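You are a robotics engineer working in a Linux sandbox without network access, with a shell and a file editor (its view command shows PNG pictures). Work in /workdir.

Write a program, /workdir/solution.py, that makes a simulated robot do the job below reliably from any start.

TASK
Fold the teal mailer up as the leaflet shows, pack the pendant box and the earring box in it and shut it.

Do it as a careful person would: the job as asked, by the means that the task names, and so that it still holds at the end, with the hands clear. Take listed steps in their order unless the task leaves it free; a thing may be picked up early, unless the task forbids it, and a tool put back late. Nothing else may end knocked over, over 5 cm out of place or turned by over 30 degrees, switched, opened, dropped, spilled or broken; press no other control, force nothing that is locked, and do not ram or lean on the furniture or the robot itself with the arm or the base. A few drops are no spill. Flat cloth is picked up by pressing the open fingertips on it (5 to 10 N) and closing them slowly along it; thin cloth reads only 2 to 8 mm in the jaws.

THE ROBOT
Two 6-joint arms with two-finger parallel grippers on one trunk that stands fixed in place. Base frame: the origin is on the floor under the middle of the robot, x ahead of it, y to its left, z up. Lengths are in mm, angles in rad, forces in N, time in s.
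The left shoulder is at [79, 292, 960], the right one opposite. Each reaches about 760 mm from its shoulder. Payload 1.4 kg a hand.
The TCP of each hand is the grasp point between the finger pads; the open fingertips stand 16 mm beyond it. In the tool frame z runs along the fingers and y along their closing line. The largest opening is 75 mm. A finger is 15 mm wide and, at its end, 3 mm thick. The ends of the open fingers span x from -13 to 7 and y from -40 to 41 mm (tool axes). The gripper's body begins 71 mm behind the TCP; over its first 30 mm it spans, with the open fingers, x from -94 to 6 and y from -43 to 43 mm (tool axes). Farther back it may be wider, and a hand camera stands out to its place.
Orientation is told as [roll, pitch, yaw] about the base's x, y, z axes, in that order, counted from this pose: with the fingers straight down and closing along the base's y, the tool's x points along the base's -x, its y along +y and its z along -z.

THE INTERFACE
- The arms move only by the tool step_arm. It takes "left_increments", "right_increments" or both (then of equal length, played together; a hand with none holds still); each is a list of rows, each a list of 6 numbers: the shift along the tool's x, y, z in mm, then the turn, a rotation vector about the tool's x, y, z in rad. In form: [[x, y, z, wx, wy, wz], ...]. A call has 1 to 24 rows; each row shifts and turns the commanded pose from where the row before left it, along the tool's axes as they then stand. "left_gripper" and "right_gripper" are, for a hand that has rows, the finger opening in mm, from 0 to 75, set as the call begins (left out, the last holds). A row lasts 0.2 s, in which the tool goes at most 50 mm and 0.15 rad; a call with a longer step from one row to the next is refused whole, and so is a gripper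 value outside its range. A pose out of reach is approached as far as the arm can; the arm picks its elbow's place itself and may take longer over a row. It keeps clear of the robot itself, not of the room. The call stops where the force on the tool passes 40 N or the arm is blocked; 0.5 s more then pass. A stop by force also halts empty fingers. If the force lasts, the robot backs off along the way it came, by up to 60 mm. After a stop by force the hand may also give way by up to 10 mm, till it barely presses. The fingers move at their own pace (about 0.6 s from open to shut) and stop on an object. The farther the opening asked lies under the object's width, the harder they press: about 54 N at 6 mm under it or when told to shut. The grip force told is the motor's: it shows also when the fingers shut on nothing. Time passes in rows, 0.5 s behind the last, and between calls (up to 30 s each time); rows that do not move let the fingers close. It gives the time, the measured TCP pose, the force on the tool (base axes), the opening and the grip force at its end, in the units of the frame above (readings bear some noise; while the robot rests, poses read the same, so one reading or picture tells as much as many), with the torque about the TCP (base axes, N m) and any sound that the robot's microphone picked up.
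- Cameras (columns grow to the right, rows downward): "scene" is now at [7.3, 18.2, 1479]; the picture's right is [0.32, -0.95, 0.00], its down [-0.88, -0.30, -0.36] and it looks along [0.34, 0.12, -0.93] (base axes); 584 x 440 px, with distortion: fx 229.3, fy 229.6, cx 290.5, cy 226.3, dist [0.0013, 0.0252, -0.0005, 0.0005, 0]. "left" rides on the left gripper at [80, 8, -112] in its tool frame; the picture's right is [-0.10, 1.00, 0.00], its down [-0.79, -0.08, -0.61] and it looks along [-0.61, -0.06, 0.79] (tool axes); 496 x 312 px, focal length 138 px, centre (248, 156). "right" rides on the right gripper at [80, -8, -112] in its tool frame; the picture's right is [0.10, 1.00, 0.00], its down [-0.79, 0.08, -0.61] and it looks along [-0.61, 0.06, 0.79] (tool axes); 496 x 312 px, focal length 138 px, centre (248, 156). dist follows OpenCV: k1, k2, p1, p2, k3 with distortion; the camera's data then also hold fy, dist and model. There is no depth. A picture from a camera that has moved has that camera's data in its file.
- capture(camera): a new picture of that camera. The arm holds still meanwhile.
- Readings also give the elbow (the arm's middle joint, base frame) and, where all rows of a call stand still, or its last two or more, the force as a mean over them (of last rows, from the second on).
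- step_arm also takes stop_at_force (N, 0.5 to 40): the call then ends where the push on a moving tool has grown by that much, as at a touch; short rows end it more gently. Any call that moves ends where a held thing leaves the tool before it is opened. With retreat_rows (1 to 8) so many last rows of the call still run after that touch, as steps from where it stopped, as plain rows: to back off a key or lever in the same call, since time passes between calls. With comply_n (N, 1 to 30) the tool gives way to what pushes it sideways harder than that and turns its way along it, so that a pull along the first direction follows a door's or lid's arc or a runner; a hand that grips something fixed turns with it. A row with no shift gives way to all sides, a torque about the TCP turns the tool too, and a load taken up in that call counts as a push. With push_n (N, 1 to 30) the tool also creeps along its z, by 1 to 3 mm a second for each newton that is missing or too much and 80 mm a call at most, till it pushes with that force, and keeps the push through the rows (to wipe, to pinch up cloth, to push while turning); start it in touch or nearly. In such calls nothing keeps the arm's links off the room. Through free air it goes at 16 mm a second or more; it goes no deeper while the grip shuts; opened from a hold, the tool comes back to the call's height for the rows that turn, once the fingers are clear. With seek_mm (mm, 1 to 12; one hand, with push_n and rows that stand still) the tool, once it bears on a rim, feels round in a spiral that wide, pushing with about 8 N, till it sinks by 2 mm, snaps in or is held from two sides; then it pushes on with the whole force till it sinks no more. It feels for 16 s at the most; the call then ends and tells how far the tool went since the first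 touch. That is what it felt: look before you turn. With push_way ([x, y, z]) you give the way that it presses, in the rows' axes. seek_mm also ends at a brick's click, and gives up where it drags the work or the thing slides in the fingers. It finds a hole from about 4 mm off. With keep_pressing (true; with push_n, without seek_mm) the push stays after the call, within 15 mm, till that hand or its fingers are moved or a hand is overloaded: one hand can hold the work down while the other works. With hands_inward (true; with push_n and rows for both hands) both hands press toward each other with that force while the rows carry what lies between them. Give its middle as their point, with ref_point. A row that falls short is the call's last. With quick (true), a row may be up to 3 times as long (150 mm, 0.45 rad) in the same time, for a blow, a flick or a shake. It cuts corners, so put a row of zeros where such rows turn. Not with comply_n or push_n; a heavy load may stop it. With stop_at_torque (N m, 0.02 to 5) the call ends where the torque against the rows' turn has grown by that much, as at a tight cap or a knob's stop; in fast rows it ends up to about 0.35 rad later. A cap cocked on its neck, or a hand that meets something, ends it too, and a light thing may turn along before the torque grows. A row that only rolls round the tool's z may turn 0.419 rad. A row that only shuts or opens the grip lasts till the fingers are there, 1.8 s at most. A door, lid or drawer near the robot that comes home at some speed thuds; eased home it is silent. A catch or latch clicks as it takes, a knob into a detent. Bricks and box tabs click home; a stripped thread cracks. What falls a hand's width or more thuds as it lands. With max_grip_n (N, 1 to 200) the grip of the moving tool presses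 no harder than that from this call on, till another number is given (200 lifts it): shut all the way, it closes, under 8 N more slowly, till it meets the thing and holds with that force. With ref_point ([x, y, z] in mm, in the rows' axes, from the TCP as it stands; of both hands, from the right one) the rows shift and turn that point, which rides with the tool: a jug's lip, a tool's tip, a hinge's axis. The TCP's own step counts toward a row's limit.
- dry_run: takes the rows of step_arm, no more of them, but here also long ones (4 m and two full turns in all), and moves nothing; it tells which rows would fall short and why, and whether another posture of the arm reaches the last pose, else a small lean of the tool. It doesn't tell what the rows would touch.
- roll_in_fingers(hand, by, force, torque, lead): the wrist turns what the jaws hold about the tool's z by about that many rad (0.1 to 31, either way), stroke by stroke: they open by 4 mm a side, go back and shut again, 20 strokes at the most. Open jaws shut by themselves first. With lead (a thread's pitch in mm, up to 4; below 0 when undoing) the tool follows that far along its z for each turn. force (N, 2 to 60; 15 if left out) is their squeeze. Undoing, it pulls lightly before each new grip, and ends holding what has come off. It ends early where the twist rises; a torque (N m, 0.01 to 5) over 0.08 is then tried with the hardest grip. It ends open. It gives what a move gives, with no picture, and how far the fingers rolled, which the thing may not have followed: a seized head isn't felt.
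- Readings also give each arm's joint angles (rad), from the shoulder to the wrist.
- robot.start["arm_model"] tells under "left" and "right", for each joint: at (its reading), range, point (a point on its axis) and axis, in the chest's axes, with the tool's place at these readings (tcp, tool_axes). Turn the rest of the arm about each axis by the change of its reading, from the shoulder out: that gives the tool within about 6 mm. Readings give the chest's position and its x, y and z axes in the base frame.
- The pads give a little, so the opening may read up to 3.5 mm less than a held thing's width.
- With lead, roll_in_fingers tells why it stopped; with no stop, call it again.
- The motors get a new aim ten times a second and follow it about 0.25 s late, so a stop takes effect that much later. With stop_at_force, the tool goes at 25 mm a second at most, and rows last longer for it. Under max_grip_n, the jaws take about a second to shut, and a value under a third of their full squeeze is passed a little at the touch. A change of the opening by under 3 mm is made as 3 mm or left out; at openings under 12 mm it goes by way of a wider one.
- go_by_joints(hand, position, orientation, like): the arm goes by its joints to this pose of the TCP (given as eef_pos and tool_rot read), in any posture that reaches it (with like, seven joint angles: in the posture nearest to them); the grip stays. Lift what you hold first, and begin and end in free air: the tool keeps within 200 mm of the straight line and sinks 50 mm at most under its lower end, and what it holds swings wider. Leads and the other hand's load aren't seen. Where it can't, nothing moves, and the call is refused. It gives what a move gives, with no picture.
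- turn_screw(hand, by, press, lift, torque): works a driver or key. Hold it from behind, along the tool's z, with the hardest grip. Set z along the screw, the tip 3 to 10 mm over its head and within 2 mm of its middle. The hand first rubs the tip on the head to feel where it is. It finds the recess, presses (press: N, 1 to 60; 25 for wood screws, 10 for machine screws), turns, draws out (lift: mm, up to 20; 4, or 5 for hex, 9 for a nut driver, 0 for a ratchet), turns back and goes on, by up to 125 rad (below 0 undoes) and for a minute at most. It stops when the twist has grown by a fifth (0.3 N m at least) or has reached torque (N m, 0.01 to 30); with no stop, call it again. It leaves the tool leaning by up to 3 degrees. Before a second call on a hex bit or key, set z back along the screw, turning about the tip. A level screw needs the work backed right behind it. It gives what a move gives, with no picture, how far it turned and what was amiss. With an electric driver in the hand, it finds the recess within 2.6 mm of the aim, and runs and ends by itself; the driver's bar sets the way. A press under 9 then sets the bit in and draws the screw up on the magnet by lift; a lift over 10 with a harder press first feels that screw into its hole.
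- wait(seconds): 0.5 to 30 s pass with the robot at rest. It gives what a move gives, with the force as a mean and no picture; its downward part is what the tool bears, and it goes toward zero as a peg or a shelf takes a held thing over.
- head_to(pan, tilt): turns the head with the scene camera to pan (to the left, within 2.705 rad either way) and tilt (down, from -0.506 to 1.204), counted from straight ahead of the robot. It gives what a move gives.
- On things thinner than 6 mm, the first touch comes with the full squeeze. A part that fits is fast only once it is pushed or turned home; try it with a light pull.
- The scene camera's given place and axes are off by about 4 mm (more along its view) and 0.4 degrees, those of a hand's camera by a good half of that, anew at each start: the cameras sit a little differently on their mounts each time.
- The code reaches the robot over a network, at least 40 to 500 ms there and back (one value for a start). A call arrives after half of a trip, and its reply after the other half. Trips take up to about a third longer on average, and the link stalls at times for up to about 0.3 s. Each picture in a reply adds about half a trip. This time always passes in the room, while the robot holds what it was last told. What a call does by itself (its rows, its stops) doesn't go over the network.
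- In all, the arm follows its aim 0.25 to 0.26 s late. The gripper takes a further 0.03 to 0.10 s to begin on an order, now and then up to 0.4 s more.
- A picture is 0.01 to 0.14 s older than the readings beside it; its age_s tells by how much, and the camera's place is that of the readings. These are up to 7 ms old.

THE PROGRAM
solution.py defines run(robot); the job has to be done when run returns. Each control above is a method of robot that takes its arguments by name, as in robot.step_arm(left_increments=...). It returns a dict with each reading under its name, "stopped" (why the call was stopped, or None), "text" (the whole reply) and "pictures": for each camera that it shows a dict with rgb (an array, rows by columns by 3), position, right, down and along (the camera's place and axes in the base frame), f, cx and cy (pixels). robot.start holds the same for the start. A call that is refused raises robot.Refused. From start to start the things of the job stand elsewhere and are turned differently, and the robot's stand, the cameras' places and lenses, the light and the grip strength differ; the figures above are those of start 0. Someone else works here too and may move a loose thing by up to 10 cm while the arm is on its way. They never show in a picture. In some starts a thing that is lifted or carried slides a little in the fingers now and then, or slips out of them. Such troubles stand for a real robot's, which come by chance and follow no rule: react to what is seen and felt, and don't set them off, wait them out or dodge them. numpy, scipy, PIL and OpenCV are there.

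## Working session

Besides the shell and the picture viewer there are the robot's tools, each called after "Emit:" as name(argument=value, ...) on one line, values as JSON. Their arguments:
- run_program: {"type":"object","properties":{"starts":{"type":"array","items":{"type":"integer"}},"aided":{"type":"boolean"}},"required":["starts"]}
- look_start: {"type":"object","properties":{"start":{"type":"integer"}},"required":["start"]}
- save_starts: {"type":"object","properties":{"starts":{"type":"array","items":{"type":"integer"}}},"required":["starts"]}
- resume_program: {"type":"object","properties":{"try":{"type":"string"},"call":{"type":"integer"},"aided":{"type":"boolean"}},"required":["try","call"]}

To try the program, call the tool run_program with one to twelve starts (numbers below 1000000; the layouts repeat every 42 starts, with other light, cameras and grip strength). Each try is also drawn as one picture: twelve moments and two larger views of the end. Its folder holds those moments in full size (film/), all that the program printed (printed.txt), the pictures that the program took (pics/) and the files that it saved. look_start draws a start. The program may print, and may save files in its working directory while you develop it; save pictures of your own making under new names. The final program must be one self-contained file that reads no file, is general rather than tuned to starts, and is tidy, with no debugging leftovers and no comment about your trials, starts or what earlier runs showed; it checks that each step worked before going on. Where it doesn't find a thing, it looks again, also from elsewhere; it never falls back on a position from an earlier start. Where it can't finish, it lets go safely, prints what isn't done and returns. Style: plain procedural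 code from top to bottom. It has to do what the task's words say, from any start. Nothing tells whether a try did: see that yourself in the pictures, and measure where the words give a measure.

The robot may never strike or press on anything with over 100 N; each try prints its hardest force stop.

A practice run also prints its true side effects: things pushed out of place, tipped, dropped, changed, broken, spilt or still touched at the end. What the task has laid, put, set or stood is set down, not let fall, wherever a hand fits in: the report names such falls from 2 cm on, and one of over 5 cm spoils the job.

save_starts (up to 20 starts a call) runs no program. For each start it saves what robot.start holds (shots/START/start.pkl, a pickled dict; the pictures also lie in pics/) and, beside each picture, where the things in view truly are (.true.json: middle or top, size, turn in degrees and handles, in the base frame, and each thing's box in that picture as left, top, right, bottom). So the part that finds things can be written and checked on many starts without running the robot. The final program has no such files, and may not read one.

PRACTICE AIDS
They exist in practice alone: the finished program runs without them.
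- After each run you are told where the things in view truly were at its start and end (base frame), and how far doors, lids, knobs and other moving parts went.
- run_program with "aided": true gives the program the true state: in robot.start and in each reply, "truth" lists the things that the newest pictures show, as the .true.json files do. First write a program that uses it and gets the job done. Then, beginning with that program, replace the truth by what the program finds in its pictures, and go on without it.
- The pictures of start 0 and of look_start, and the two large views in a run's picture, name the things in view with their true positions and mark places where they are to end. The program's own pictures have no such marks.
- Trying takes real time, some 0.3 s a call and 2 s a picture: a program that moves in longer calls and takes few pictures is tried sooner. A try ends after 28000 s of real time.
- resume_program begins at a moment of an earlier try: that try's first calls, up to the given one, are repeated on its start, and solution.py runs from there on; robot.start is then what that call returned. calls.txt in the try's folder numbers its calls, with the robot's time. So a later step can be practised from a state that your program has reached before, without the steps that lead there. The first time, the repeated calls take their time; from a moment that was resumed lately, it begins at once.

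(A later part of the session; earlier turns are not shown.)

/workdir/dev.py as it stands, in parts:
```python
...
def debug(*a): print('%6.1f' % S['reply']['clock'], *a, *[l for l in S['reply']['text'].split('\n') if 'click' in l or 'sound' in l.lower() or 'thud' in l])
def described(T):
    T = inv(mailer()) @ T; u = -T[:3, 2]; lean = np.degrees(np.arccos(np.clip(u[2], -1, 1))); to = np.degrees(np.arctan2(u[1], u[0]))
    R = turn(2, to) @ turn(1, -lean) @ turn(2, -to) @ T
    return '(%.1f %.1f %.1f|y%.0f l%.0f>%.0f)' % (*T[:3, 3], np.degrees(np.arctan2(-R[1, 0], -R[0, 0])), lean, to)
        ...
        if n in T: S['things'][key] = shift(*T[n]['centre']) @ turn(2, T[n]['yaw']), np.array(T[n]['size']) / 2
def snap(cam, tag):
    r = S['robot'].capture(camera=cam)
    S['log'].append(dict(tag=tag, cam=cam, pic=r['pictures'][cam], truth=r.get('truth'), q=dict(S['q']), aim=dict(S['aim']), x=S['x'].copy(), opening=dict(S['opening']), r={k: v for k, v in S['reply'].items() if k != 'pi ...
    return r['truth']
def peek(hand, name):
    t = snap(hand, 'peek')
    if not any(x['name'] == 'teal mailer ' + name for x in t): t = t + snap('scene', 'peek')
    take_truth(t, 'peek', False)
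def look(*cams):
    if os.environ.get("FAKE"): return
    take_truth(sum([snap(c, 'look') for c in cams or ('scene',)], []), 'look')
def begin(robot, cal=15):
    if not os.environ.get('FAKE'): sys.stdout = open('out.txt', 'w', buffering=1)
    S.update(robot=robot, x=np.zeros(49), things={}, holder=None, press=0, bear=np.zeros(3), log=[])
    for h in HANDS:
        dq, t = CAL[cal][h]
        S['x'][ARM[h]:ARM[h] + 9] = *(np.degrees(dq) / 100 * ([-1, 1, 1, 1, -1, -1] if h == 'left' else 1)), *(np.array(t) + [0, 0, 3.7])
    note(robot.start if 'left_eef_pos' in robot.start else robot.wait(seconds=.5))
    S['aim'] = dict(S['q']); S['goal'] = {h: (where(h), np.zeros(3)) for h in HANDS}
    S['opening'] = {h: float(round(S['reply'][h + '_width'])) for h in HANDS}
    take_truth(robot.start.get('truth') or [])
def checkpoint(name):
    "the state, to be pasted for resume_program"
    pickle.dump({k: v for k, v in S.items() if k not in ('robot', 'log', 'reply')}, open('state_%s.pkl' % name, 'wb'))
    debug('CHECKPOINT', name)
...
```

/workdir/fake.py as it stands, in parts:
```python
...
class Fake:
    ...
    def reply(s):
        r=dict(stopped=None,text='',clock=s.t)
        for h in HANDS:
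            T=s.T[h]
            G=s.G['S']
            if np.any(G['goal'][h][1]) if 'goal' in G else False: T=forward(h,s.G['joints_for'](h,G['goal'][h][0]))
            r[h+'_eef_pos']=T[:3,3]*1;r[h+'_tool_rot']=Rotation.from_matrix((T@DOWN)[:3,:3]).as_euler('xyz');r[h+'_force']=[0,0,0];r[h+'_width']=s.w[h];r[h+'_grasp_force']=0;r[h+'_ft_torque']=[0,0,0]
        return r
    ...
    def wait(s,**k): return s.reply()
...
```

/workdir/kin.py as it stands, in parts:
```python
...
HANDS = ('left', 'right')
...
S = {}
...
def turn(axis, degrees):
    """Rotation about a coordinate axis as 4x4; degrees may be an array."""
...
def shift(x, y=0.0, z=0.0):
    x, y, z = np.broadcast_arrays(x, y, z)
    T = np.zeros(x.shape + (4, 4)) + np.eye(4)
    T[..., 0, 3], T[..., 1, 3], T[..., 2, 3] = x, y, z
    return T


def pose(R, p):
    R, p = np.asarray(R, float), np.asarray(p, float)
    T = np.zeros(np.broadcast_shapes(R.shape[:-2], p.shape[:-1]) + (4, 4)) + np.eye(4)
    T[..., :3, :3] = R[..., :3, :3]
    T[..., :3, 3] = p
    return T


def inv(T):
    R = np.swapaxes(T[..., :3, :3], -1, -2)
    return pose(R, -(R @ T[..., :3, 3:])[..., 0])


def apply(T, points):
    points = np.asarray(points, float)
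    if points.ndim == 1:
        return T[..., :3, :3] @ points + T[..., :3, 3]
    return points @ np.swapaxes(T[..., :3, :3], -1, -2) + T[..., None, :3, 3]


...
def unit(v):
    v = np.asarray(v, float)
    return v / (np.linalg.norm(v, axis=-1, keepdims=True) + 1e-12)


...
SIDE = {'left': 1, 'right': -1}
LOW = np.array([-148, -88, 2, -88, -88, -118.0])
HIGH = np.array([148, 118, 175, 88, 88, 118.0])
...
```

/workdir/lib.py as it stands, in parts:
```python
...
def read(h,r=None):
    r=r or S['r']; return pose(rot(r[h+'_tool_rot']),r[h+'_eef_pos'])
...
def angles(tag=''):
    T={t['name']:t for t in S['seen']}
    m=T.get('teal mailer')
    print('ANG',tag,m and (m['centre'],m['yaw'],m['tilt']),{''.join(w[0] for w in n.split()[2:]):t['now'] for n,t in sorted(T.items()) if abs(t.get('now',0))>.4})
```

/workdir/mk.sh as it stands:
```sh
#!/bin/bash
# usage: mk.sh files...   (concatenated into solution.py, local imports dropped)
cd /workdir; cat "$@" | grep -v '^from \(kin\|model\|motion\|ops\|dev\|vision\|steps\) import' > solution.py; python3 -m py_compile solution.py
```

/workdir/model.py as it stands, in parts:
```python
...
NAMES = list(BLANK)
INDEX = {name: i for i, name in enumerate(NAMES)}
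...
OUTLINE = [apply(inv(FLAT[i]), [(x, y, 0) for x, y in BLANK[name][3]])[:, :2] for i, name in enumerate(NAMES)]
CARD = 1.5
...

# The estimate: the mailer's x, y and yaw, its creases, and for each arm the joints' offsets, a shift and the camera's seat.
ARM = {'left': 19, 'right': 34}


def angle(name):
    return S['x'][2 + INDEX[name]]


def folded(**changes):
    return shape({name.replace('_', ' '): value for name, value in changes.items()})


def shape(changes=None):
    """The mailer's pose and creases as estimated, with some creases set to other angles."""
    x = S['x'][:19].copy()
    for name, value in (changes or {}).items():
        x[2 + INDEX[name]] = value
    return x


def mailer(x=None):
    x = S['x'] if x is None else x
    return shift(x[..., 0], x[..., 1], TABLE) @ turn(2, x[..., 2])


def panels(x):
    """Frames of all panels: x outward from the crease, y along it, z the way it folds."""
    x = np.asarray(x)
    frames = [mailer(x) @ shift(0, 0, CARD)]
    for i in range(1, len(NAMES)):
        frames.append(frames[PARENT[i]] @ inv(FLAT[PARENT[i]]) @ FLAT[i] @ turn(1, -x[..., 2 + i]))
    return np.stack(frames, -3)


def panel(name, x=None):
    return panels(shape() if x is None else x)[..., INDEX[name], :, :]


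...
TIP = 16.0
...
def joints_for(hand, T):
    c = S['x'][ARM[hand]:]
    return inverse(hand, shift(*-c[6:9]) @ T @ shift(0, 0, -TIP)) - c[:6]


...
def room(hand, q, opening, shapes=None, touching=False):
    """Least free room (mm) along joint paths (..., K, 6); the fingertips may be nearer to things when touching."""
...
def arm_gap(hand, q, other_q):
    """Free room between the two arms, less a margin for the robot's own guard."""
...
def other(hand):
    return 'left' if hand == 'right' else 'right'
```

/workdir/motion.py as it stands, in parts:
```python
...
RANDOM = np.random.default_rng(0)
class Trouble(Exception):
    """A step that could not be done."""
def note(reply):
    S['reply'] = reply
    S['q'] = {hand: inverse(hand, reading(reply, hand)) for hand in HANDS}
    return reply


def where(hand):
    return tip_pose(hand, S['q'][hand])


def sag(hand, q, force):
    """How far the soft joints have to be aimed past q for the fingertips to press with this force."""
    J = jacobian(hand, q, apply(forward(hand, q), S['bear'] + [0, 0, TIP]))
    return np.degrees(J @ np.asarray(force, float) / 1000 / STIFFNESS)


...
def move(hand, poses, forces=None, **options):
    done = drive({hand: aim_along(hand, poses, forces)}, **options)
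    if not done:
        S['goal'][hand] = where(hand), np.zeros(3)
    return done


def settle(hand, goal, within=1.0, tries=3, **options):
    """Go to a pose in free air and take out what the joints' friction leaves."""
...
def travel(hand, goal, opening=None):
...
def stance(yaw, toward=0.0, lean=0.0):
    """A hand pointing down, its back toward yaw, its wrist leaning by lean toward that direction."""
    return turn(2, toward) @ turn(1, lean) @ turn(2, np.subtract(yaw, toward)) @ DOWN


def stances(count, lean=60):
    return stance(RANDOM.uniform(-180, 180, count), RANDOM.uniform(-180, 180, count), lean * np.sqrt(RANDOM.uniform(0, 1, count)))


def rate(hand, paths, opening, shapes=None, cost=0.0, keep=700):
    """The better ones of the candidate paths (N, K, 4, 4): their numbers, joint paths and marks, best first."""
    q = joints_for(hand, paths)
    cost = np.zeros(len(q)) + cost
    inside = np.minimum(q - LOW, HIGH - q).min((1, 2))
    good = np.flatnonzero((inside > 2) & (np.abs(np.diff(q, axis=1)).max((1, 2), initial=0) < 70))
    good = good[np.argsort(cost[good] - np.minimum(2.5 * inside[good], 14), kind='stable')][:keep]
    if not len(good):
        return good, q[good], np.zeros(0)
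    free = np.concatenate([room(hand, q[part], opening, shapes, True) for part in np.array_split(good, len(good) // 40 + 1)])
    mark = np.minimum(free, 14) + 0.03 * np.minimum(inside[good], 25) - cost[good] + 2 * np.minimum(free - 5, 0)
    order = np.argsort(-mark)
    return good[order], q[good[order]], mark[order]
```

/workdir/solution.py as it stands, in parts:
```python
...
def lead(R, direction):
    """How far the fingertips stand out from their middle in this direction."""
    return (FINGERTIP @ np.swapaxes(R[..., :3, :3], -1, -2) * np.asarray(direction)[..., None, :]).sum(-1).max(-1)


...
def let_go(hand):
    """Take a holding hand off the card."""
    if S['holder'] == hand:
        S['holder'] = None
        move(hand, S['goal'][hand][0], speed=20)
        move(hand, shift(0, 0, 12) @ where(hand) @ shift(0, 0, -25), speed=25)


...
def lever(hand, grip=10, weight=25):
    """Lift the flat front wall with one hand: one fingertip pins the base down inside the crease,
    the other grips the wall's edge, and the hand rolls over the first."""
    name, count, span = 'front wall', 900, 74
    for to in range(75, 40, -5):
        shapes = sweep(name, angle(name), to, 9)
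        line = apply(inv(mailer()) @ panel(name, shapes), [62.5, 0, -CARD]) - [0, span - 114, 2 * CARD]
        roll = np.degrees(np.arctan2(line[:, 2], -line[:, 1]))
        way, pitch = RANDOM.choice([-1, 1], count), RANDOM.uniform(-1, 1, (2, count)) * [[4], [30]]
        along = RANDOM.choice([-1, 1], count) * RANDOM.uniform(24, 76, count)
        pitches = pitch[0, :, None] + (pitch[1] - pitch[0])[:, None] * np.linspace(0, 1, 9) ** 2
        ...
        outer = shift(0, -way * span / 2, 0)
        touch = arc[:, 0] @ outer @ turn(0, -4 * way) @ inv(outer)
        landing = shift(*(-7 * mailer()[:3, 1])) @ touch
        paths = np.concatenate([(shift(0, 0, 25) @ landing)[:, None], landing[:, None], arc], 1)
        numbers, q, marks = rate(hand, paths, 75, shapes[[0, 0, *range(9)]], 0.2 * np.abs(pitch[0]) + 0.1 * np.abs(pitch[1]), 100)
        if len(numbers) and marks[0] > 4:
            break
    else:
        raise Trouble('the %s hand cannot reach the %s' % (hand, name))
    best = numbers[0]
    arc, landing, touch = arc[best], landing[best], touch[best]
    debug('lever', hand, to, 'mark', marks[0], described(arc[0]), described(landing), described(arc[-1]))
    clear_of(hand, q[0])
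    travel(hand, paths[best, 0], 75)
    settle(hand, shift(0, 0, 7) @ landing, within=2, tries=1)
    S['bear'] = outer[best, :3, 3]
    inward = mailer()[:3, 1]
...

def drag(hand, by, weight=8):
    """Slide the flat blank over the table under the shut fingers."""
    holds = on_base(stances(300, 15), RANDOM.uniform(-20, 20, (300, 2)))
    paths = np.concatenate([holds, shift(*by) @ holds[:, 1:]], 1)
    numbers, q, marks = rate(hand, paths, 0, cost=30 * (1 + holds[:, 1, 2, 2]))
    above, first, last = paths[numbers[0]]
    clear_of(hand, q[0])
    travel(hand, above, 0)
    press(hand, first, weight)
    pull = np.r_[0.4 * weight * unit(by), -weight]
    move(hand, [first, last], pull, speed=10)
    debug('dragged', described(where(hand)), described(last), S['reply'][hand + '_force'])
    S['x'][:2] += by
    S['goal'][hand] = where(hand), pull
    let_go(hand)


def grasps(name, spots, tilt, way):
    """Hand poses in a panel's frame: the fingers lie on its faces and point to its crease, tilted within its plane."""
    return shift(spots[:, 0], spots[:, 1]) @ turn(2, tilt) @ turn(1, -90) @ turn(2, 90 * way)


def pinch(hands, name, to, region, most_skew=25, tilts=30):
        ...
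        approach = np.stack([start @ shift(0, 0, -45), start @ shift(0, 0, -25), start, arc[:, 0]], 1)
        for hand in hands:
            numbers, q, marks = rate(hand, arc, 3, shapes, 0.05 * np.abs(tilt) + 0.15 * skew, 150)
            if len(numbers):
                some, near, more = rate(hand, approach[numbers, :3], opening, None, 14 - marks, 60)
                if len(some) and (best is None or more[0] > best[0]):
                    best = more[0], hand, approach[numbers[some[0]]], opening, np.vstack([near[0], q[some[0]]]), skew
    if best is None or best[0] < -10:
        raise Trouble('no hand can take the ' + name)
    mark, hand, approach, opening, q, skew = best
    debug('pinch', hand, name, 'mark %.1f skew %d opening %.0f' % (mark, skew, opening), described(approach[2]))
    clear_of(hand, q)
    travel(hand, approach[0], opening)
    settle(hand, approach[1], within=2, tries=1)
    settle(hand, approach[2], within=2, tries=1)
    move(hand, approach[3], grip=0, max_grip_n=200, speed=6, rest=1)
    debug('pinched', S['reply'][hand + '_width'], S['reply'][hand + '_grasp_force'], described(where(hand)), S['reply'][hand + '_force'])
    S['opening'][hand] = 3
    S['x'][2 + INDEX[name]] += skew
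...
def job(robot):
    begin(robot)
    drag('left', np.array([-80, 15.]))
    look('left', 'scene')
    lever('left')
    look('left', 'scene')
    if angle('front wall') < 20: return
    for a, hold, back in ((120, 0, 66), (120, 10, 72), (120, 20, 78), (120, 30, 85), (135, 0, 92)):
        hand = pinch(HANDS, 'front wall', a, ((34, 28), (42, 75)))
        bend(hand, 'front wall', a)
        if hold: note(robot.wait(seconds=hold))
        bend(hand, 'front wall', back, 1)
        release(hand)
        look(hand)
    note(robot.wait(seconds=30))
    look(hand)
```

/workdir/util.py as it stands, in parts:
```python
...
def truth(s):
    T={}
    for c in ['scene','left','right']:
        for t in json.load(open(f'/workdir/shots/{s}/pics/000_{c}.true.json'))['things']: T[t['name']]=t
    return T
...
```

View /workdir/start0/pics/000_scene.png

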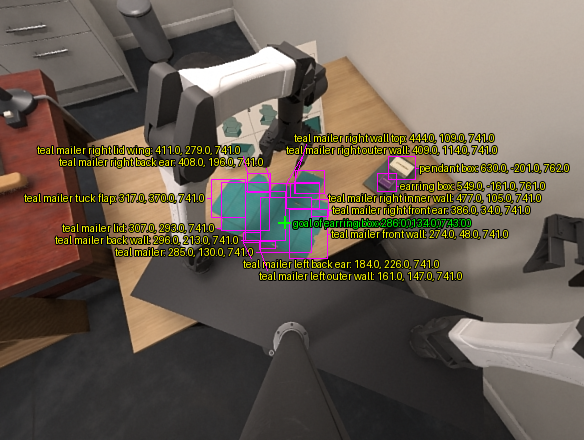

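```bash
cd /workdir; python3 - <<'E'
import util
T=util.truth(15)
for k,v in T.items():
    if k in('teal mailer','teal mailer front wall','teal mailer left front ear','teal mailer left outer wall','teal mailer left wall top','teal mailer left inner wall','teal mailer lid','teal mailer back wall','teal mailer tuck flap','teal mailer left lid wing','pendant box','order board','mailer leaflet') or 'goal' in k: print(v)
print(list(T))
E
cat runs/031_start15/printed.txt | tail -30; cat runs/031_start15/calls.txt | head -20; cat mont.py crop.py
```

```text
{'name': 'teal mailer', 'centre': [446.0, 45.0, 741.0], 'size': [186.0, 103.0, 3.0], 'yaw': -75.0, 'tilt': 0, 'foot_top_z': [740.0, 743.0], 'box': [358, 138, 426, 174]}
{'name': 'pendant box', 'centre': [646.0, -106.0, 762.0], 'size': [75.0, 52.0, 20.0], 'yaw': -159.0, 'tilt': 0, 'foot_top_z': [752.0, 772.0]}
{'name': 'teal mailer left inner wall', 'centre': [398.0, 233.0, 741.0], 'handles': [[392.0, 255.0, 741.0]], 'moves': 'turns', 'axis': [0.97, 0.25, 0.0], 'pivot': [405.0, 203.0, 741.0], 'now': -0.0, 'shut_open': [90.0, 0.0], 'box': [434, 130, 471, 158]}
{'name': 'mailer leaflet', 'centre': [601.0, 436.0, 873.0], 'size': [420.0, 193.0, 265.0], 'yaw': -47.0, 'tilt': 0, 'foot_top_z': [740.0, 1005.0], 'box': [393, 155, 496, 281]}
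{'name': 'teal mailer left wall top', 'centre': [406.0, 200.0, 741.0], 'moves': 'turns', 'axis': [0.97, 0.25, 0.0], 'pivot': [407.0, 196.0, 741.0], 'now': -0.0, 'shut_open': [90.0, 0.0], 'box': [431, 134, 450, 159]}
{'name': 'teal mailer left outer wall', 'centre': [415.0, 166.0, 741.0], 'moves': 'turns', 'axis': [0.97, 0.25, 0.0], 'pivot': [423.0, 135.0, 741.0], 'now': -0.0, 'shut_open': [90.0, 0.0], 'box': [412, 133, 449, 163]}
{'name': 'teal mailer left front ear', 'centre': [339.0, 133.0, 741.0], 'handles': [[339.0, 151.0, 741.0]], 'moves': 'turns', 'axis': [0.97, 0.25, 0.0], 'pivot': [343.0, 111.0, 741.0], 'now': -0.0, 'shut_open': [90.0, 0.0], 'box': [426, 119, 450, 138]}
['teal mailer', 'pendant box', 'teal mailer inside', 'earring box', 'teal mailer left inner wall', 'mailer leaflet', 'teal mailer left wall top', 'teal mailer left outer wall', 'teal mailer left front ear', 'teal mailer left back ear']
1 3.2 s step_arm
2 4.2 s step_arm
3 5.0 s step_arm
4 6.0 s step_arm
5 6.0 s capture
6 8.6 s step_arm
7 9.6 s step_arm
8 10.6 s step_arm
9 10.7 s capture
10 10.8 s capture
11 12.1 s step_arm
12 12.9 s step_arm
13 13.7 s step_arm
14 15.7 s step_arm
15 15.7 s capture
16 17.5 s step_arm
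17 23.1 s step_arm
18 26.8 s step_arm
19 26.9 s capture
20 42.5 s wait
import sys,cv2,numpy as np,glob
def mont(files,out,cols=3,sc=1.0,gamma=1.0):
    ims=[]
    for f in files:
        i=cv2.imread(f)
        i=(255*(i/255.)**gamma).astype(np.uint8)
        i=cv2.resize(i,None,fx=sc,fy=sc,interpolation=cv2.INTER_CUBIC if sc>1 else cv2.INTER_AREA)
        cv2.putText(i,f.split('/')[-1][:-4],(3,14),0,.5,(0,255,255),1); ims.append(i)
    H=max(i.shape[0] for i in ims);W=max(i.shape[1] for i in ims)
    rows=(len(ims)+cols-1)//cols
    M=np.zeros((rows*H,cols*W,3),np.uint8)
    for k,i in enumerate(ims): M[k//cols*H:k//cols*H+i.shape[0],k%cols*W:k%cols*W+i.shape[1]]=i
    cv2.imwrite(out,M)
if __name__=='__main__':
    mont(sys.argv[4:],'/workdir/tmp/a.png',int(sys.argv[1]),float(sys.argv[2]),float(sys.argv[3]))
import sys,cv2,numpy as np
# crop.py cols scale x0 y0 x1 y1 files
cols=int(sys.argv[1]);sc=float(sys.argv[2]);x0,y0,x1,y1=map(int,sys.argv[3:7]);ims=[]
for f in sys.argv[7:]:
    i=cv2.imread(f)[y0:y1,x0:x1];i=(255*(i/255.)**.7).astype(np.uint8);i=cv2.resize(i,None,fx=sc,fy=sc,interpolation=cv2.INTER_CUBIC)
    cv2.putText(i,f.split('/')[-1][:-4],(3,14),0,.5,(0,255,255),1);ims.append(i)
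while len(ims)%cols: ims.append(ims[0]*0)
cv2.imwrite('/workdir/tmp/a.png',np.vstack([np.hstack(ims[k:k+cols]) for k in range(0,len(ims),cols)]))
```

View /workdir/runs/031_start15/film.png

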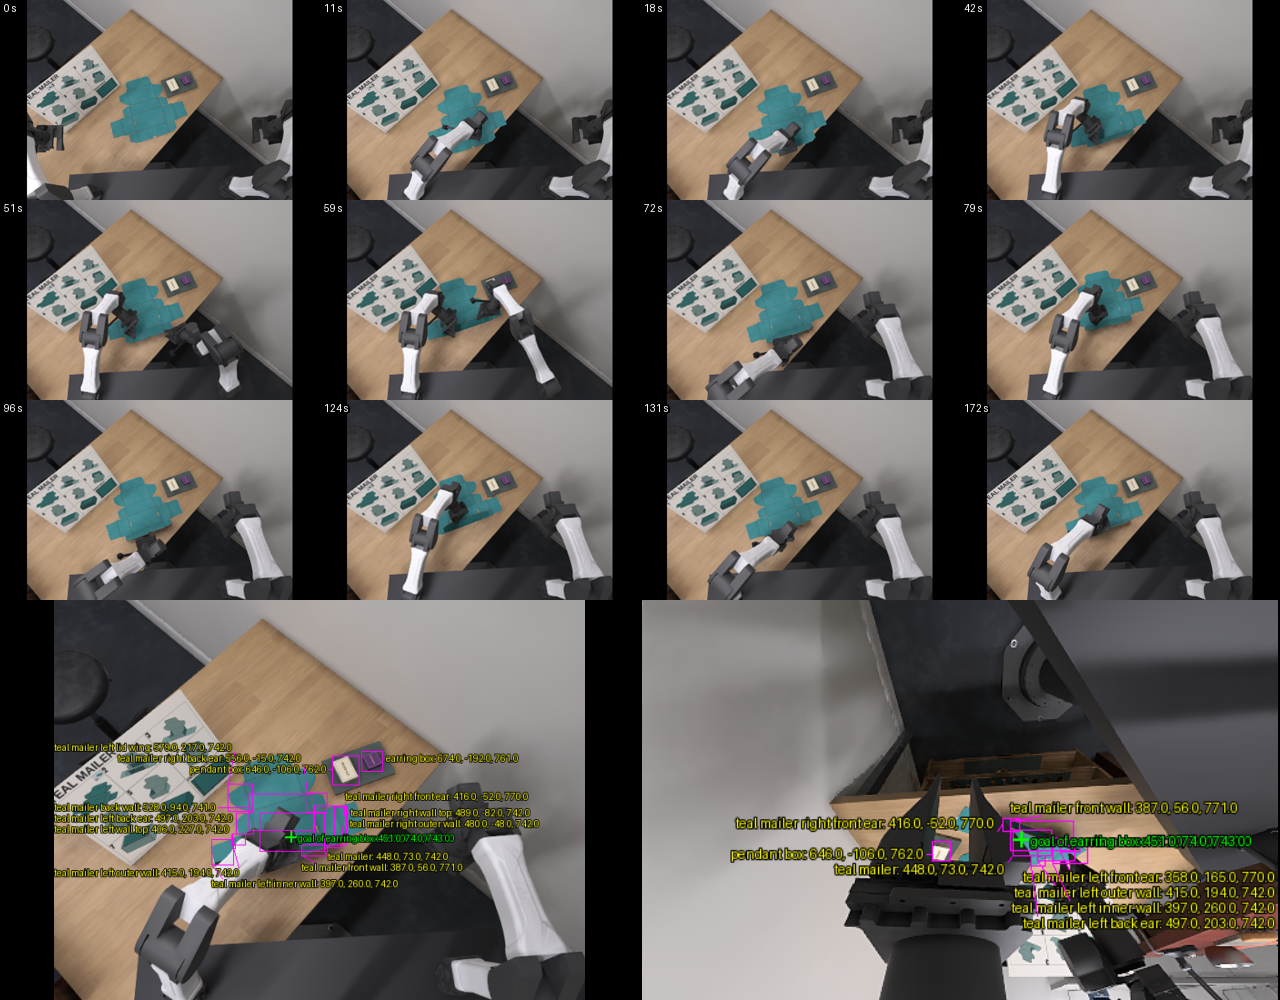

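```bash
cd /workdir
cat tmp/lay.py | head -40; python3 - <<'E'
import util,numpy as np,cv2
from model import *
ims=[]
for s in range(42):
    T=util.truth(s)
    im=np.full((250,210,3),255,np.uint8)
    def px(p): p=np.asarray(p); return np.c_[(650-p[:,1])/5,(1250-p[:,0])/5].astype(np.int32)
    def box(t,col):
        M=shift(*t['centre'])@turn(2,t['yaw']);h=np.array(t['size'])/2
        cv2.polylines(im,[px(apply(M,[(-h[0],-h[1],0),(h[0],-h[1],0),(h[0],h[1],0),(-h[0],h[1],0)]))],True,col,1)
    for n,c in (('order board',(0,0,0)),('mailer leaflet',(0,0,255)),('pendant box',(0,160,255)),('earring box',(200,0,200))):
        if n in T: box(T[n],c)
    if 'teal mailer' in T:
        m=T['teal mailer'];x=np.zeros(19);x[:3]=*m['centre'][:2],m['yaw'];F=panels(x)
        for i in range(17): cv2.fillPoly(im,[px(apply(F[i],np.c_[OUTLINE[i],0*OUTLINE[i][:,0]]))],(150,150,0))
    for y in (300,-300): cv2.circle(im,tuple(px([[60,y]])[0].tolist()),3,(0,0,0),-1)
    cv2.circle(im,tuple(px([[400,50]])[0].tolist()),2,(0,0,255),-1)
    cv2.putText(im,str(s),(3,75),0,.5,(0,0,0),1);cv2.rectangle(im,(0,60),(209,249),(200,200,200))
    ims.append(im[60:])
cv2.imwrite('tmp/a.png',np.vstack([np.hstack(ims[k:k+7]) for k in range(0,42,7)]))
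E
```

```text
import sys; sys.path.insert(0,'/workdir')
from util import *
import numpy as np
for s in list(range(42)):
    T=truth(s)
    m=T.get('teal mailer')
    names=[n for n in T if not n.startswith('teal')]
    def f(n):
        t=T.get(n)
        return '-' if t is None else f"{t['centre'][0]:.0f},{t['centre'][1]:.0f},{t.get('yaw',0):.0f}"
    print(s,f('teal mailer'),'|',f('order board'),'|',f('pendant box'),'|',f('earring box'),'|',[ (n,f(n)) for n in names if n not in('order board','pendant box','earring box')])
```

View /workdir/tmp/a.png

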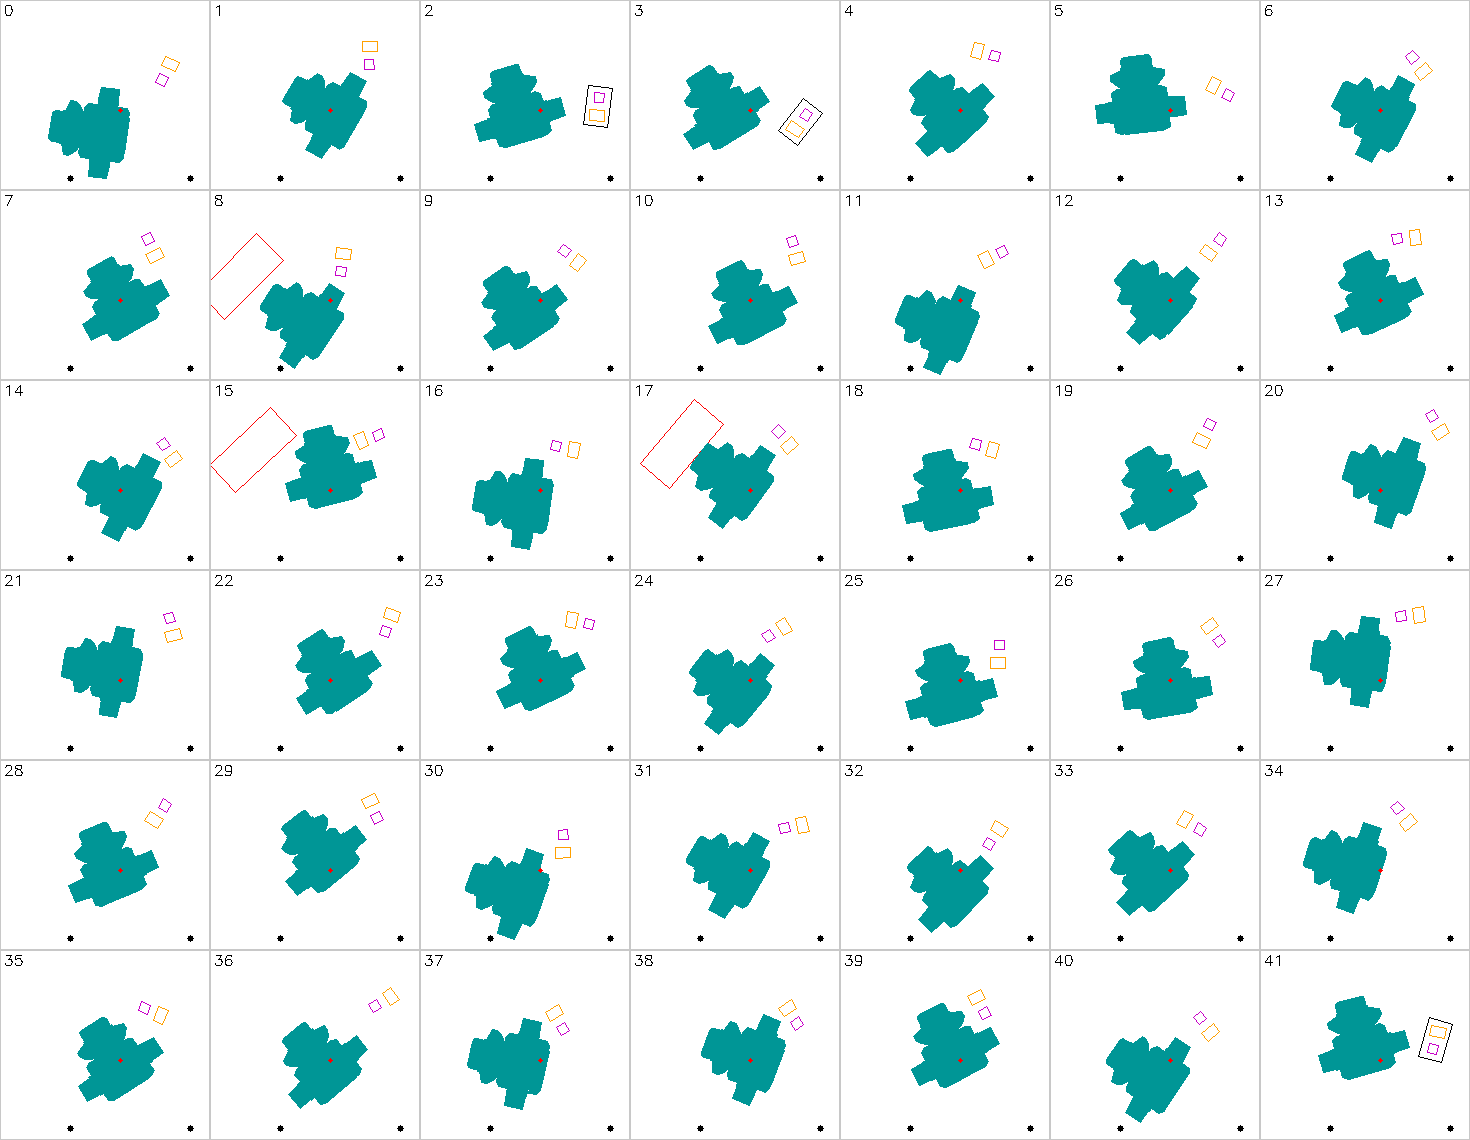

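```bash
cd /workdir; cp ops.py old/ops_ctx3.py; python3 - <<'E'
import re
m=open('model.py').read()
m=m.replace('''# The estimate: the mailer's x, y and yaw, its creases, and for each arm the joints' offsets, a shift and the camera's seat.
ARM = {'left': 19, 'right': 34}


def angle(name):
    return S['x'][2 + INDEX[name]]


def folded(**changes):
    return shape({name.replace('_', ' '): value for name, value in changes.items()})


def shape(changes=None):
    """The mailer's pose and creases as estimated, with some creases set to other angles."""
    x = S['x'][:19].copy()
    for name, value in (changes or {}).items():
        x[2 + INDEX[name]] = value
    return x
''','''# The estimate S['x']: the mailer's place, its creases, how it is raised off the table,
# and for each arm the joints' offsets, a shift and the camera's seat.
SLOT = {name: i for i, name in enumerate(['x', 'y', 'yaw'] + NAMES[1:] + ['lift', 'tilt', 'roll'])}
ARM = {'left': 22, 'right': 37}


def angle(name):
    return S['x'][SLOT[name]]


def shape(changes=None):
    """The mailer as estimated, with some figures changed; lists of figures give a run of shapes."""
    values = np.broadcast_arrays(0, *(changes or {}).values())
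    x = S['x'][:22] + np.zeros(values[0].shape + (1,))
    for name, value in zip(changes or {}, values[1:]):
        x[..., SLOT[name]] = value
    return x
''')
m=m.replace('''    frames = [mailer(x) @ shift(0, 0, CARD)]
''','''    lift, tilt, roll = np.moveaxis(x[..., 19:22], -1, 0)
    frames = [mailer(x) @ shift(0, 51.5, CARD + lift) @ turn(0, -tilt) @ turn(1, roll) @ shift(0, -51.5)]
''')
m=m.replace("turn(1, -x[..., 2 + i])","turn(1, -x[..., 2 + i])")
open('model.py','w').write(m)
m=open('motion.py').read()
m=m[:m.index('def rate(')]+'''def rate(hand, paths, opening, shapes=None, cost=0.0, keep=700, beside=None):
    """The better ones of the candidate paths (N, K, 4, 4): their numbers, joint paths and marks, best first.
    beside holds the other arm's joints meanwhile."""
    q = joints_for(hand, paths)
    cost = np.zeros(len(q)) + cost
    inside = np.minimum(q - LOW, HIGH - q).min((1, 2))
    good = np.flatnonzero((inside > 2) & (np.abs(np.diff(q, axis=1)).max((1, 2), initial=0) < 70))
    good = good[np.argsort(cost[good] - np.minimum(2.5 * inside[good], 14), kind='stable')][:keep]
    if not len(good):
        return good, q[good], np.zeros(0)
    parts = np.array_split(good, len(good) // 40 + 1)
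    free = np.concatenate([room(hand, q[part], opening, shapes, True) for part in parts])
    mark = np.minimum(free, 14) + 0.03 * np.minimum(inside[good], 25) - cost[good] + 2 * np.minimum(free - 5, 0)
    if beside is not None:
        gap = np.concatenate([arm_gap(hand, q[part], beside).min(-1) for part in parts])
        mark += 0.2 * np.minimum(gap - 35, 0) + 2 * np.minimum(gap - 12, 0)
    order = np.argsort(-mark)
    return good[order], q[good[order]], mark[order]
'''
open('motion.py','w').write(m)
d=open('dev.py').read()
d=d.replace("x=np.zeros(49)","x=np.zeros(52)")
d=d.replace("def snap(cam, tag):","""    if 'order board' not in T and 'pendant box' in T and 'earring box' in T and 'board' not in S['things']:
        a, b = np.array(T['pendant box']['centre']), np.array(T['earring box']['centre'])
        S['things']['board'] = shift(*(a + b)[:2] / 2, 746) @ turn(2, np.degrees(np.arctan2(*(a - b)[1::-1]))), np.array([100, 60, 6.])
def snap(cam, tag):""")
open('dev.py','w').write(d)
E
cat > ops.py <<'E'
from motion import *


# ---------------------------------------------------------------- working the card

FINGERTIP = np.array([(x, y, 0) for x in (-6, 6) for y in (-2.6, 2.6)])
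SPRING = 0.042  # N mm for each degree of spring in a millimetre of crease
ELASTIC = 14.5  # degrees that a crease bends before it takes a set
SET = 0.6  # the share of a further bend that stays


def lead(R, direction):
    """How far the fingertips stand out from their middle in this direction."""
    return (FINGERTIP @ np.swapaxes(R[..., :3, :3], -1, -2) * np.asarray(direction)[..., None, :]).sum(-1).max(-1)


def spring(name, bent, rest):
    """Torque (N mm) of a crease that rested at one angle and is bent on to another."""
    outline = OUTLINE[INDEX[name]]
    return SPRING * np.ptp(outline[np.abs(outline[:, 0]) < 1, 1]) * (bent - np.maximum(rest, SET * (bent - ELASTIC)))


def sweep(name, first, last, count=7):
    return shape({name: np.linspace(first, last, count)})


def home(hand):
    return pose(stance(-35 * SIDE[hand]), [300, 320 * SIDE[hand], 970])


def let_go(hand):
    """Take a holding hand off the card."""
    hold = S['hold'].pop(hand, None)
    if hold is not None:
        move(hand, S['goal'][hand][0], speed=20)
        S['bear'][hand] = np.zeros(3)
    if hold == 'press':
        move(hand, shift(0, 0, 14) @ S['goal'][hand][0] @ shift(0, 0, -20), speed=25)
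    elif hold == 'pinch':
        move(hand, S['goal'][hand][0], grip=30, max_grip_n=200)
        move(hand, S['goal'][hand][0] @ shift(0, 0, -45), speed=25)


def park(hand):
    let_go(hand)
    if np.linalg.norm((S['goal'][hand][0] - home(hand))[:3, 3]) > 5:
        travel(hand, home(hand))


def clear_of(hand, q):
    """Send the other hand home if it is idle and stands in the way of these joint angles."""
    let_go(hand)
    if other(hand) not in S['hold'] and arm_gap(hand, q, S['q'][other(hand)]).min() < 30:
        park(other(hand))


def press(hand, spots, force, shapes=None, beside=None):
    """Pin a flat part of the blank with the shut fingers, somewhere within spots, clear of these shapes and of the other arm."""
    count = 800
    shapes = shape()[None] if shapes is None else shapes
    R = stances(count, 45)
    contact = pose(R, apply(mailer(), np.c_[RANDOM.uniform(*spots, (count, 2)), 2 * CARD + lead(R, [0, 0, -1])]))
    above = shift(0, 0, 14) @ contact @ shift(0, 0, -20)
    paths = np.stack([above] + [contact] * len(shapes), 1)
    beside = None if beside is None else np.vstack([beside[:1], beside])
    numbers, q, marks = rate(hand, paths, 0, np.vstack([shape(), shapes]), 8 * (1 + R[:, 2, 2]), 200, beside)
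    if not len(numbers) or marks[0] < -15:
        raise Trouble('the %s hand cannot pin the card' % hand)
    contact = contact[numbers[0]]
    clear_of(hand, q[0])
    travel(hand, above[numbers[0]], 0)
    settle(hand, shift(0, 0, 6) @ contact, within=2.5, tries=1)
    move(hand, [contact, contact], [[0, 0, -3], [0, 0, -force]], speed=8)
    S['hold'][hand] = 'press'
    debug('press', hand, 'mark %.1f' % marks[0], described(contact), described(where(hand)), S['reply'][hand + '_force'])


def lever(hand, grip=10, weight=25):
    """Lift the flat front wall with one hand: one fingertip pins the base down inside the crease,
    the other grips the wall's edge, and the hand rolls over the first."""
    name, count, span = 'front wall', 900, 74
    for to in range(75, 40, -5):
        shapes = sweep(name, angle(name), to, 9)
        line = apply(inv(mailer()) @ panel(name, shapes), [62.5, 0, -CARD]) - [0, span - 114, 2 * CARD]
        roll = np.degrees(np.arctan2(line[:, 2], -line[:, 1]))
        way, pitch = RANDOM.choice([-1, 1], count), RANDOM.uniform(-1, 1, (2, count)) * [[4], [30]]
        along = RANDOM.choice([-1, 1], count) * RANDOM.uniform(24, 76, count)
        pitches = pitch[0, :, None] + (pitch[1] - pitch[0])[:, None] * np.linspace(0, 1, 9) ** 2
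        R = turn(2, -90) @ turn(1, -roll) @ turn(0, pitches) @ stance(90 * way)[:, None]
        arc = mailer() @ shift(along[:, None], span - 114, 2 * CARD + 6 * np.abs(np.sin(np.radians(pitches)))) @ pose(R, line / 2)
        outer = shift(0, -way * span / 2, 0)
        touch = arc[:, 0] @ outer @ turn(0, -4 * way) @ inv(outer)
        landing = shift(*(-7 * mailer()[:3, 1])) @ touch
        paths = np.concatenate([(shift(0, 0, 25) @ landing)[:, None], landing[:, None], arc], 1)
        numbers, q, marks = rate(hand, paths, 75, shapes[[0, 0, *range(9)]], 0.2 * np.abs(pitch[0]) + 0.1 * np.abs(pitch[1]), 100)
        if len(numbers) and marks[0] > 4:
            break
    else:
        raise Trouble('the %s hand cannot reach the %s' % (hand, name))
    best = numbers[0]
    arc, landing, touch = arc[best], landing[best], touch[best]
    debug('lever', hand, to, 'mark', marks[0], described(arc[0]), described(landing), described(arc[-1]))
    clear_of(hand, q[0])
    travel(hand, paths[best, 0], 75)
    settle(hand, shift(0, 0, 7) @ landing, within=2, tries=1)
    S['bear'][hand] = outer[best, :3, 3]
    inward = mailer()[:3, 1]
    move(hand, [landing, landing, shift(*(4 * inward)) @ touch], [[0, 0, 0], [0, 0, -5], inward * 3 - [0, 0, 4]], speed=5)
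    off = (where(hand) - touch)[:3, 3]
    debug('touch', off, described(where(hand)), S['reply'][hand + '_force'])
    arc = shift(*(off * [1, 1, 0] - 2 * inward)) @ arc
    S['bear'][hand] = -0.2 * outer[best, :3, 3]
    move(hand, arc[0], [0, 0, -weight], speed=6)
    move(hand, arc[0], [0, 0, -weight], grip=59, max_grip_n=grip)
    debug('gripped', S['reply'][hand + '_width'], S['reply'][hand + '_grasp_force'], described(where(hand)), S['reply'][hand + '_force'])
    S['bear'][hand] = -outer[best, :3, 3]
    move(hand, arc[1:], [0, 0, -weight], speed=9)
    debug('rolled', S['reply'][hand + '_width'], described(where(hand)), described(arc[-1]), S['reply'][hand + '_force'])
    peek(hand, name)
    note(S['robot'].wait(seconds=8))
    move(hand, arc[-1], [0, 0, -weight / 2], grip=75, max_grip_n=200)
    S['bear'][hand] = np.zeros(3)
    here = shift(0, 0, 14) @ arc[-1]
    move(hand, [here, shift(0, 0, 10) @ here @ shift(0, 0, -30)], speed=12)
    S['x'][SLOT[name]] = 0.68 * (to - 8 - ELASTIC)


def grasps(spots, tilt, way):
    """Hand poses in a panel's frame: the fingers lie on its faces and point to its crease, tilted within its plane."""
    return shift(spots[:, 0], spots[:, 1]) @ turn(2, tilt) @ turn(1, -90) @ turn(2, 90 * way)


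def pinch(hands, shapes, across=(-75, 75), tilts=(-30, 30)):
    """Take the raised front wall by its faces so that the hand can follow it through these shapes.
    The fingers may begin steeper than the wall."""
    name, count, best = 'front wall', 1000, None
    first = angle(name)
    for skew in (0, 8, 16, 24) if first < 60 else (0,):
        spots, tilt = RANDOM.uniform((32, across[0]), (38, across[1]), (count, 2)), RANDOM.uniform(*tilts, count)
        held = grasps(spots, tilt, RANDOM.choice([-1, 1], count))
        run = np.vstack([shape({name: first + skew}), shapes])
        frames = panel(name, run)
        arc = frames @ held[:, None]
        opening = 32 + 28 * np.sin(np.radians(skew))
        start = shift(*(apply(panel(name), [48, 0, 0]) - apply(frames[0], [48, 0, 0]))) @ arc[:, 0]
        approach = np.stack([start @ shift(0, 0, -50), start @ shift(0, 0, -33), start, arc[:, 0]], 1)
        cost = 0.05 * np.abs(tilt - np.mean(tilts)) + 0.15 * skew + 20 * (np.abs(spots[:, 1] + 15 * np.tan(np.radians(tilt))) < 22)
        for hand in hands:
            numbers, q, marks = rate(hand, arc, 3, run, cost, 80)
            if len(numbers):
                some, near, more = rate(hand, approach[numbers, :3], opening, None, 14 - marks, 40)
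                if len(some) and (best is None or more[0] > best[0]):
                    best = more[0], hand, approach[numbers[some[0]]], opening, np.vstack([near[0], q[some[0]]]), skew
    if best is None or best[0] < -10:
        raise Trouble('no hand can take the ' + name)
    mark, hand, approach, opening, q, skew = best
    debug('pinch', hand, 'mark %.1f skew %d opening %.0f' % (mark, skew, opening), described(approach[2]))
    clear_of(hand, q)
    travel(hand, approach[0], opening)
    settle(hand, approach[1], within=2, tries=1)
    settle(hand, approach[2], within=2, tries=1)
    move(hand, approach[3], grip=0, max_grip_n=200, speed=6, rest=1)
    debug('pinched', S['reply'][hand + '_width'], described(where(hand)), S['reply'][hand + '_force'])
    if S['reply'][hand + '_width'] < 1.3:
        raise Trouble('the pinch missed')
    S['opening'][hand] = 3
    S['x'][SLOT[name]] += skew
    S['hold'][hand] = 'pinch'
    S['grasp'] = inv(panel(name)) @ approach[3]
    S['bear'][hand] = apply(inv(S['grasp']), [0, S['grasp'][1, 3], 0])
    peek(hand, name)
    return hand


def lead_by_wall(hand, shapes, forces=(0, 0, -1), speed=14):
    """Take the mailer through these shapes by its pinched front wall."""
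    move(hand, panel('front wall', shapes) @ S['grasp'], forces, speed=speed)
    S['x'][:22] = np.atleast_2d(shapes)[-1]
    debug('led', described(where(hand)), described(S['goal'][hand][0]), S['reply'][hand + '_force'])


def carry(x, y, yaw):
    """Slide the mailer to another place by its front wall."""
    rest = angle('front wall')
    target = {'x': x, 'y': y, 'yaw': yaw}
    shapes = shape({'front wall': max(rest, 65), **{key: np.linspace(angle(key), value, 4) for key, value in target.items()}})
    back = np.array([shapes[-1]])
    back[0, SLOT['front wall']] = max(rest, 48)
    hand = pinch(HANDS, np.vstack([shapes, back]))
    lead_by_wall(hand, np.vstack([shapes, back]))
    let_go(hand)
    S['x'][SLOT['front wall']] = max(rest, 33)


def swing(hand, most=145):
    """Fold the back crease: the other hand pins the back wall to the table, and the base is swung over it by the front wall."""
    tilt = np.array([0, 8, 16, 30, 45, 60, 72, 85, 100, 115, 130, most])
    wall = np.interp(tilt, [0, 16, 60, 100, most], [50, 36, 2, 8, 2])
    up = shape({'tilt': tilt, 'back wall': tilt, 'front wall': wall})
    tilt = np.array([130, 115, 100, 88, 70, 50, 30, 15, 0])
    down = shape({'tilt': tilt, 'back wall': np.maximum(tilt, 88), 'front wall': np.interp(tilt, [0, 88, most], [100, 12, 2])})
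    pinch([hand], np.vstack([up[[0, 3, 5, 7, 9, 11]], down[[3, 6, 8]]]), sorted([25 * SIDE[hand], 75 * SIDE[hand]]))
    frames = panels(up)[:, 0]
    bent = up[:, SLOT['tilt']]
    forces = frames[:, :3, 2] * (spring('back wall', bent, 0) / 103)[:, None] + frames[:, :3, 1] * np.interp(bent, [0, 30, 85, 115, most], [0, 0, 9, 7, 3])[:, None]
    side = sorted([45 * SIDE[hand], 80 * SIDE[hand]])
    q = joints_for(hand, panel('front wall', up) @ S['grasp'])
    press(other(hand), ((side[0], 98), (side[1], 104)), 16, up[[0, 4, 7]], q[[0, 4, 7]])
    lead_by_wall(hand, up[:8], forces[:8])
    peek(hand, 'back wall')
    let_go(other(hand))
    park(other(hand))
    peek(hand, 'back wall')
    lead_by_wall(hand, up[8:], forces[8:])
    peek(hand, 'back wall')
    note(S['robot'].wait(seconds=12))
    lead_by_wall(hand, down)
    peek(hand, 'back wall')
E
python3 - <<'E'
m=open('/workdir/motion.py').read()
m=m.replace("S['bear'] + [0, 0, TIP]","S['bear'][hand] + [0, 0, TIP]")
open('/workdir/motion.py','w').write(m)
d=open('/workdir/dev.py').read()
d=d.replace("holder=None, press=0, bear=np.zeros(3)","hold={}, bear={h: np.zeros(3) for h in HANDS}")
open('/workdir/dev.py','w').write(d)
E
cat > x1.py <<'E'
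from dev import *
def job(robot):
    begin(robot)
    lever('left')
    look('left', 'scene')
    if angle('front wall') < 18: return
    carry(385, 110, -45)
    look('left', 'right', 'scene')
    checkpoint('a')
    swing('left')
    look('left', 'right', 'scene')
    checkpoint('b')
    note(robot.wait(seconds=30))
    look('left', 'right', 'scene')
E
./mk.sh kin.py model.py motion.py ops.py dev.py x1.py; python3 fake.py 15 | sed 's/?.*//'
```

```text
   0.0 TRUTH  ([446.0, 45.0, 741.0], -75.0, 0)  
   0.0 lever left 55 mark 10.640841426303973 (-54.4 -77.0 1.5|y-0 l2>-91) (-54.4 -84.2 4.1|y0 l6>-90) (-54.4 -64.3 30.2|y12 l52>127)
   6.3 touch [3.9 1.  0. ] (-54.4 -73.2 4.1|y0 l6>-90) [0, 0, 0]
   9.1 gripped 59.0 0 (-54.4 -75.0 1.5|y-0 l2>-91) [0, 0, 0]
  12.4 rolled 59.0 (-54.4 -62.3 30.2|y12 l52>127) (-54.4 -62.3 30.2|y12 l52>127) [0, 0, 0]
  12.4 TRUTH peek ([446.0, 45.0, 741.0], -75.0, 0)  
  15.8 pinch left mark 2.6 skew 24 opening 43 (68.2 -88.7 12.0|y1 l44>-88)
  23.0 pinched 0.0 (68.2 -77.5 28.5|y1 l44>-88) [0, 0, 0]
Traceback (most recent call last):
  File "solution.py", line 727, in run
    try: job(robot)
         ~~~^^^^^^^
  File "solution.py", line 736, in job
    carry(385, 110, -45)
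    ~~~~~^^^^^^^^^^^^^^^
  File "solution.py", line 643, in carry
    hand = pinch(HANDS, np.vstack([shapes, back]))
  File "solution.py", line 619, in pinch
    raise Trouble('the pinch missed')
Trouble: the pinch missed
calls 12 cpu 1
```

```bash
cd /workdir; python3 - <<'E'
f=open('fake.py').read()
f=f.replace("r[h+'_width']=s.w[h]","r[h+'_width']=max(2.6,s.w[h])")
open('fake.py','w').write(f)
m=open('motion.py').read()
m=m.replace("def rate(hand, paths, opening, shapes=None, cost=0.0, keep=700, beside=None):","def rate(hand, paths, opening, shapes=None, cost=0.0, keep=700, beside=None, touching=1.0):")
m=m.replace("room(hand, q[part], opening, shapes, True)","room(hand, q[part], opening, shapes, touching)")
open('motion.py','w').write(m)
o=open('ops.py').read()
o=o.replace("opening, None, 14 - marks, 40)","opening, None, 14 - marks, 40, touching=0.4)")
o=o.replace('''def lever(hand''','''def drag(hand, by, weight=8):
    """Slide the flat blank over the table under the shut fingers."""
    press(hand, ((-20, -20), (20, 20)), weight)
    pull = np.r_[0.4 * weight * unit(by), -weight]
    first = S['goal'][hand][0]
    move(hand, [first, shift(*by) @ first], pull, speed=10)
    S['x'][:2] += by
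    S['goal'][hand] = where(hand), pull
    let_go(hand)


def lever(hand''')
open('ops.py','w').write(o)
x=open('x1.py').read()
x=x.replace("    lever('left')\n","    drag('left', np.array([-80, 15.]))\n    look('left', 'scene')\n    lever('left')\n")
open('x1.py','w').write(x)
E
./mk.sh kin.py model.py motion.py ops.py dev.py x1.py; python3 fake.py 15 | sed 's/?.*//'
```

```text
   0.0 TRUTH  ([446.0, 45.0, 741.0], -75.0, 0)  
   5.5 press left mark 14.7 (-10.4 -12.5 3.5|y-24 l5>169) (-10.4 -12.5 3.5|y-24 l5>169) [0, 0, 0]
  10.6 lever left 70 mark 7.520447905985828 (-52.5 -77.0 1.5|y-0 l2>-92) (-52.5 -84.2 4.1|y0 l6>-91) (-52.5 -57.1 34.1|y16 l63>121)
  15.3 touch [ 3.9  1.  -0. ] (-52.5 -73.2 4.1|y0 l6>-91) [0, 0, 0]
  17.9 gripped 59.0 0 (-52.5 -75.0 1.5|y-0 l2>-92) [0, 0, 0]
  21.8 rolled 59.0 (-52.5 -55.1 34.1|y16 l63>121) (-52.5 -55.1 34.1|y16 l63>121) [0, 0, 0]
  21.8 TRUTH peek ([446.0, 45.0, 741.0], -75.0, 0)  
Traceback (most recent call last):
  File "solution.py", line 738, in run
    try: job(robot)
         ~~~^^^^^^^
  File "solution.py", line 749, in job
    carry(385, 110, -45)
    ~~~~~^^^^^^^^^^^^^^^
  File "solution.py", line 654, in carry
    hand = pinch(HANDS, np.vstack([shapes, back]))
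  File "solution.py", line 620, in pinch
    raise Trouble('no hand can take the ' + name)
Trouble: no hand can take the front wall
calls 14 cpu 1
```

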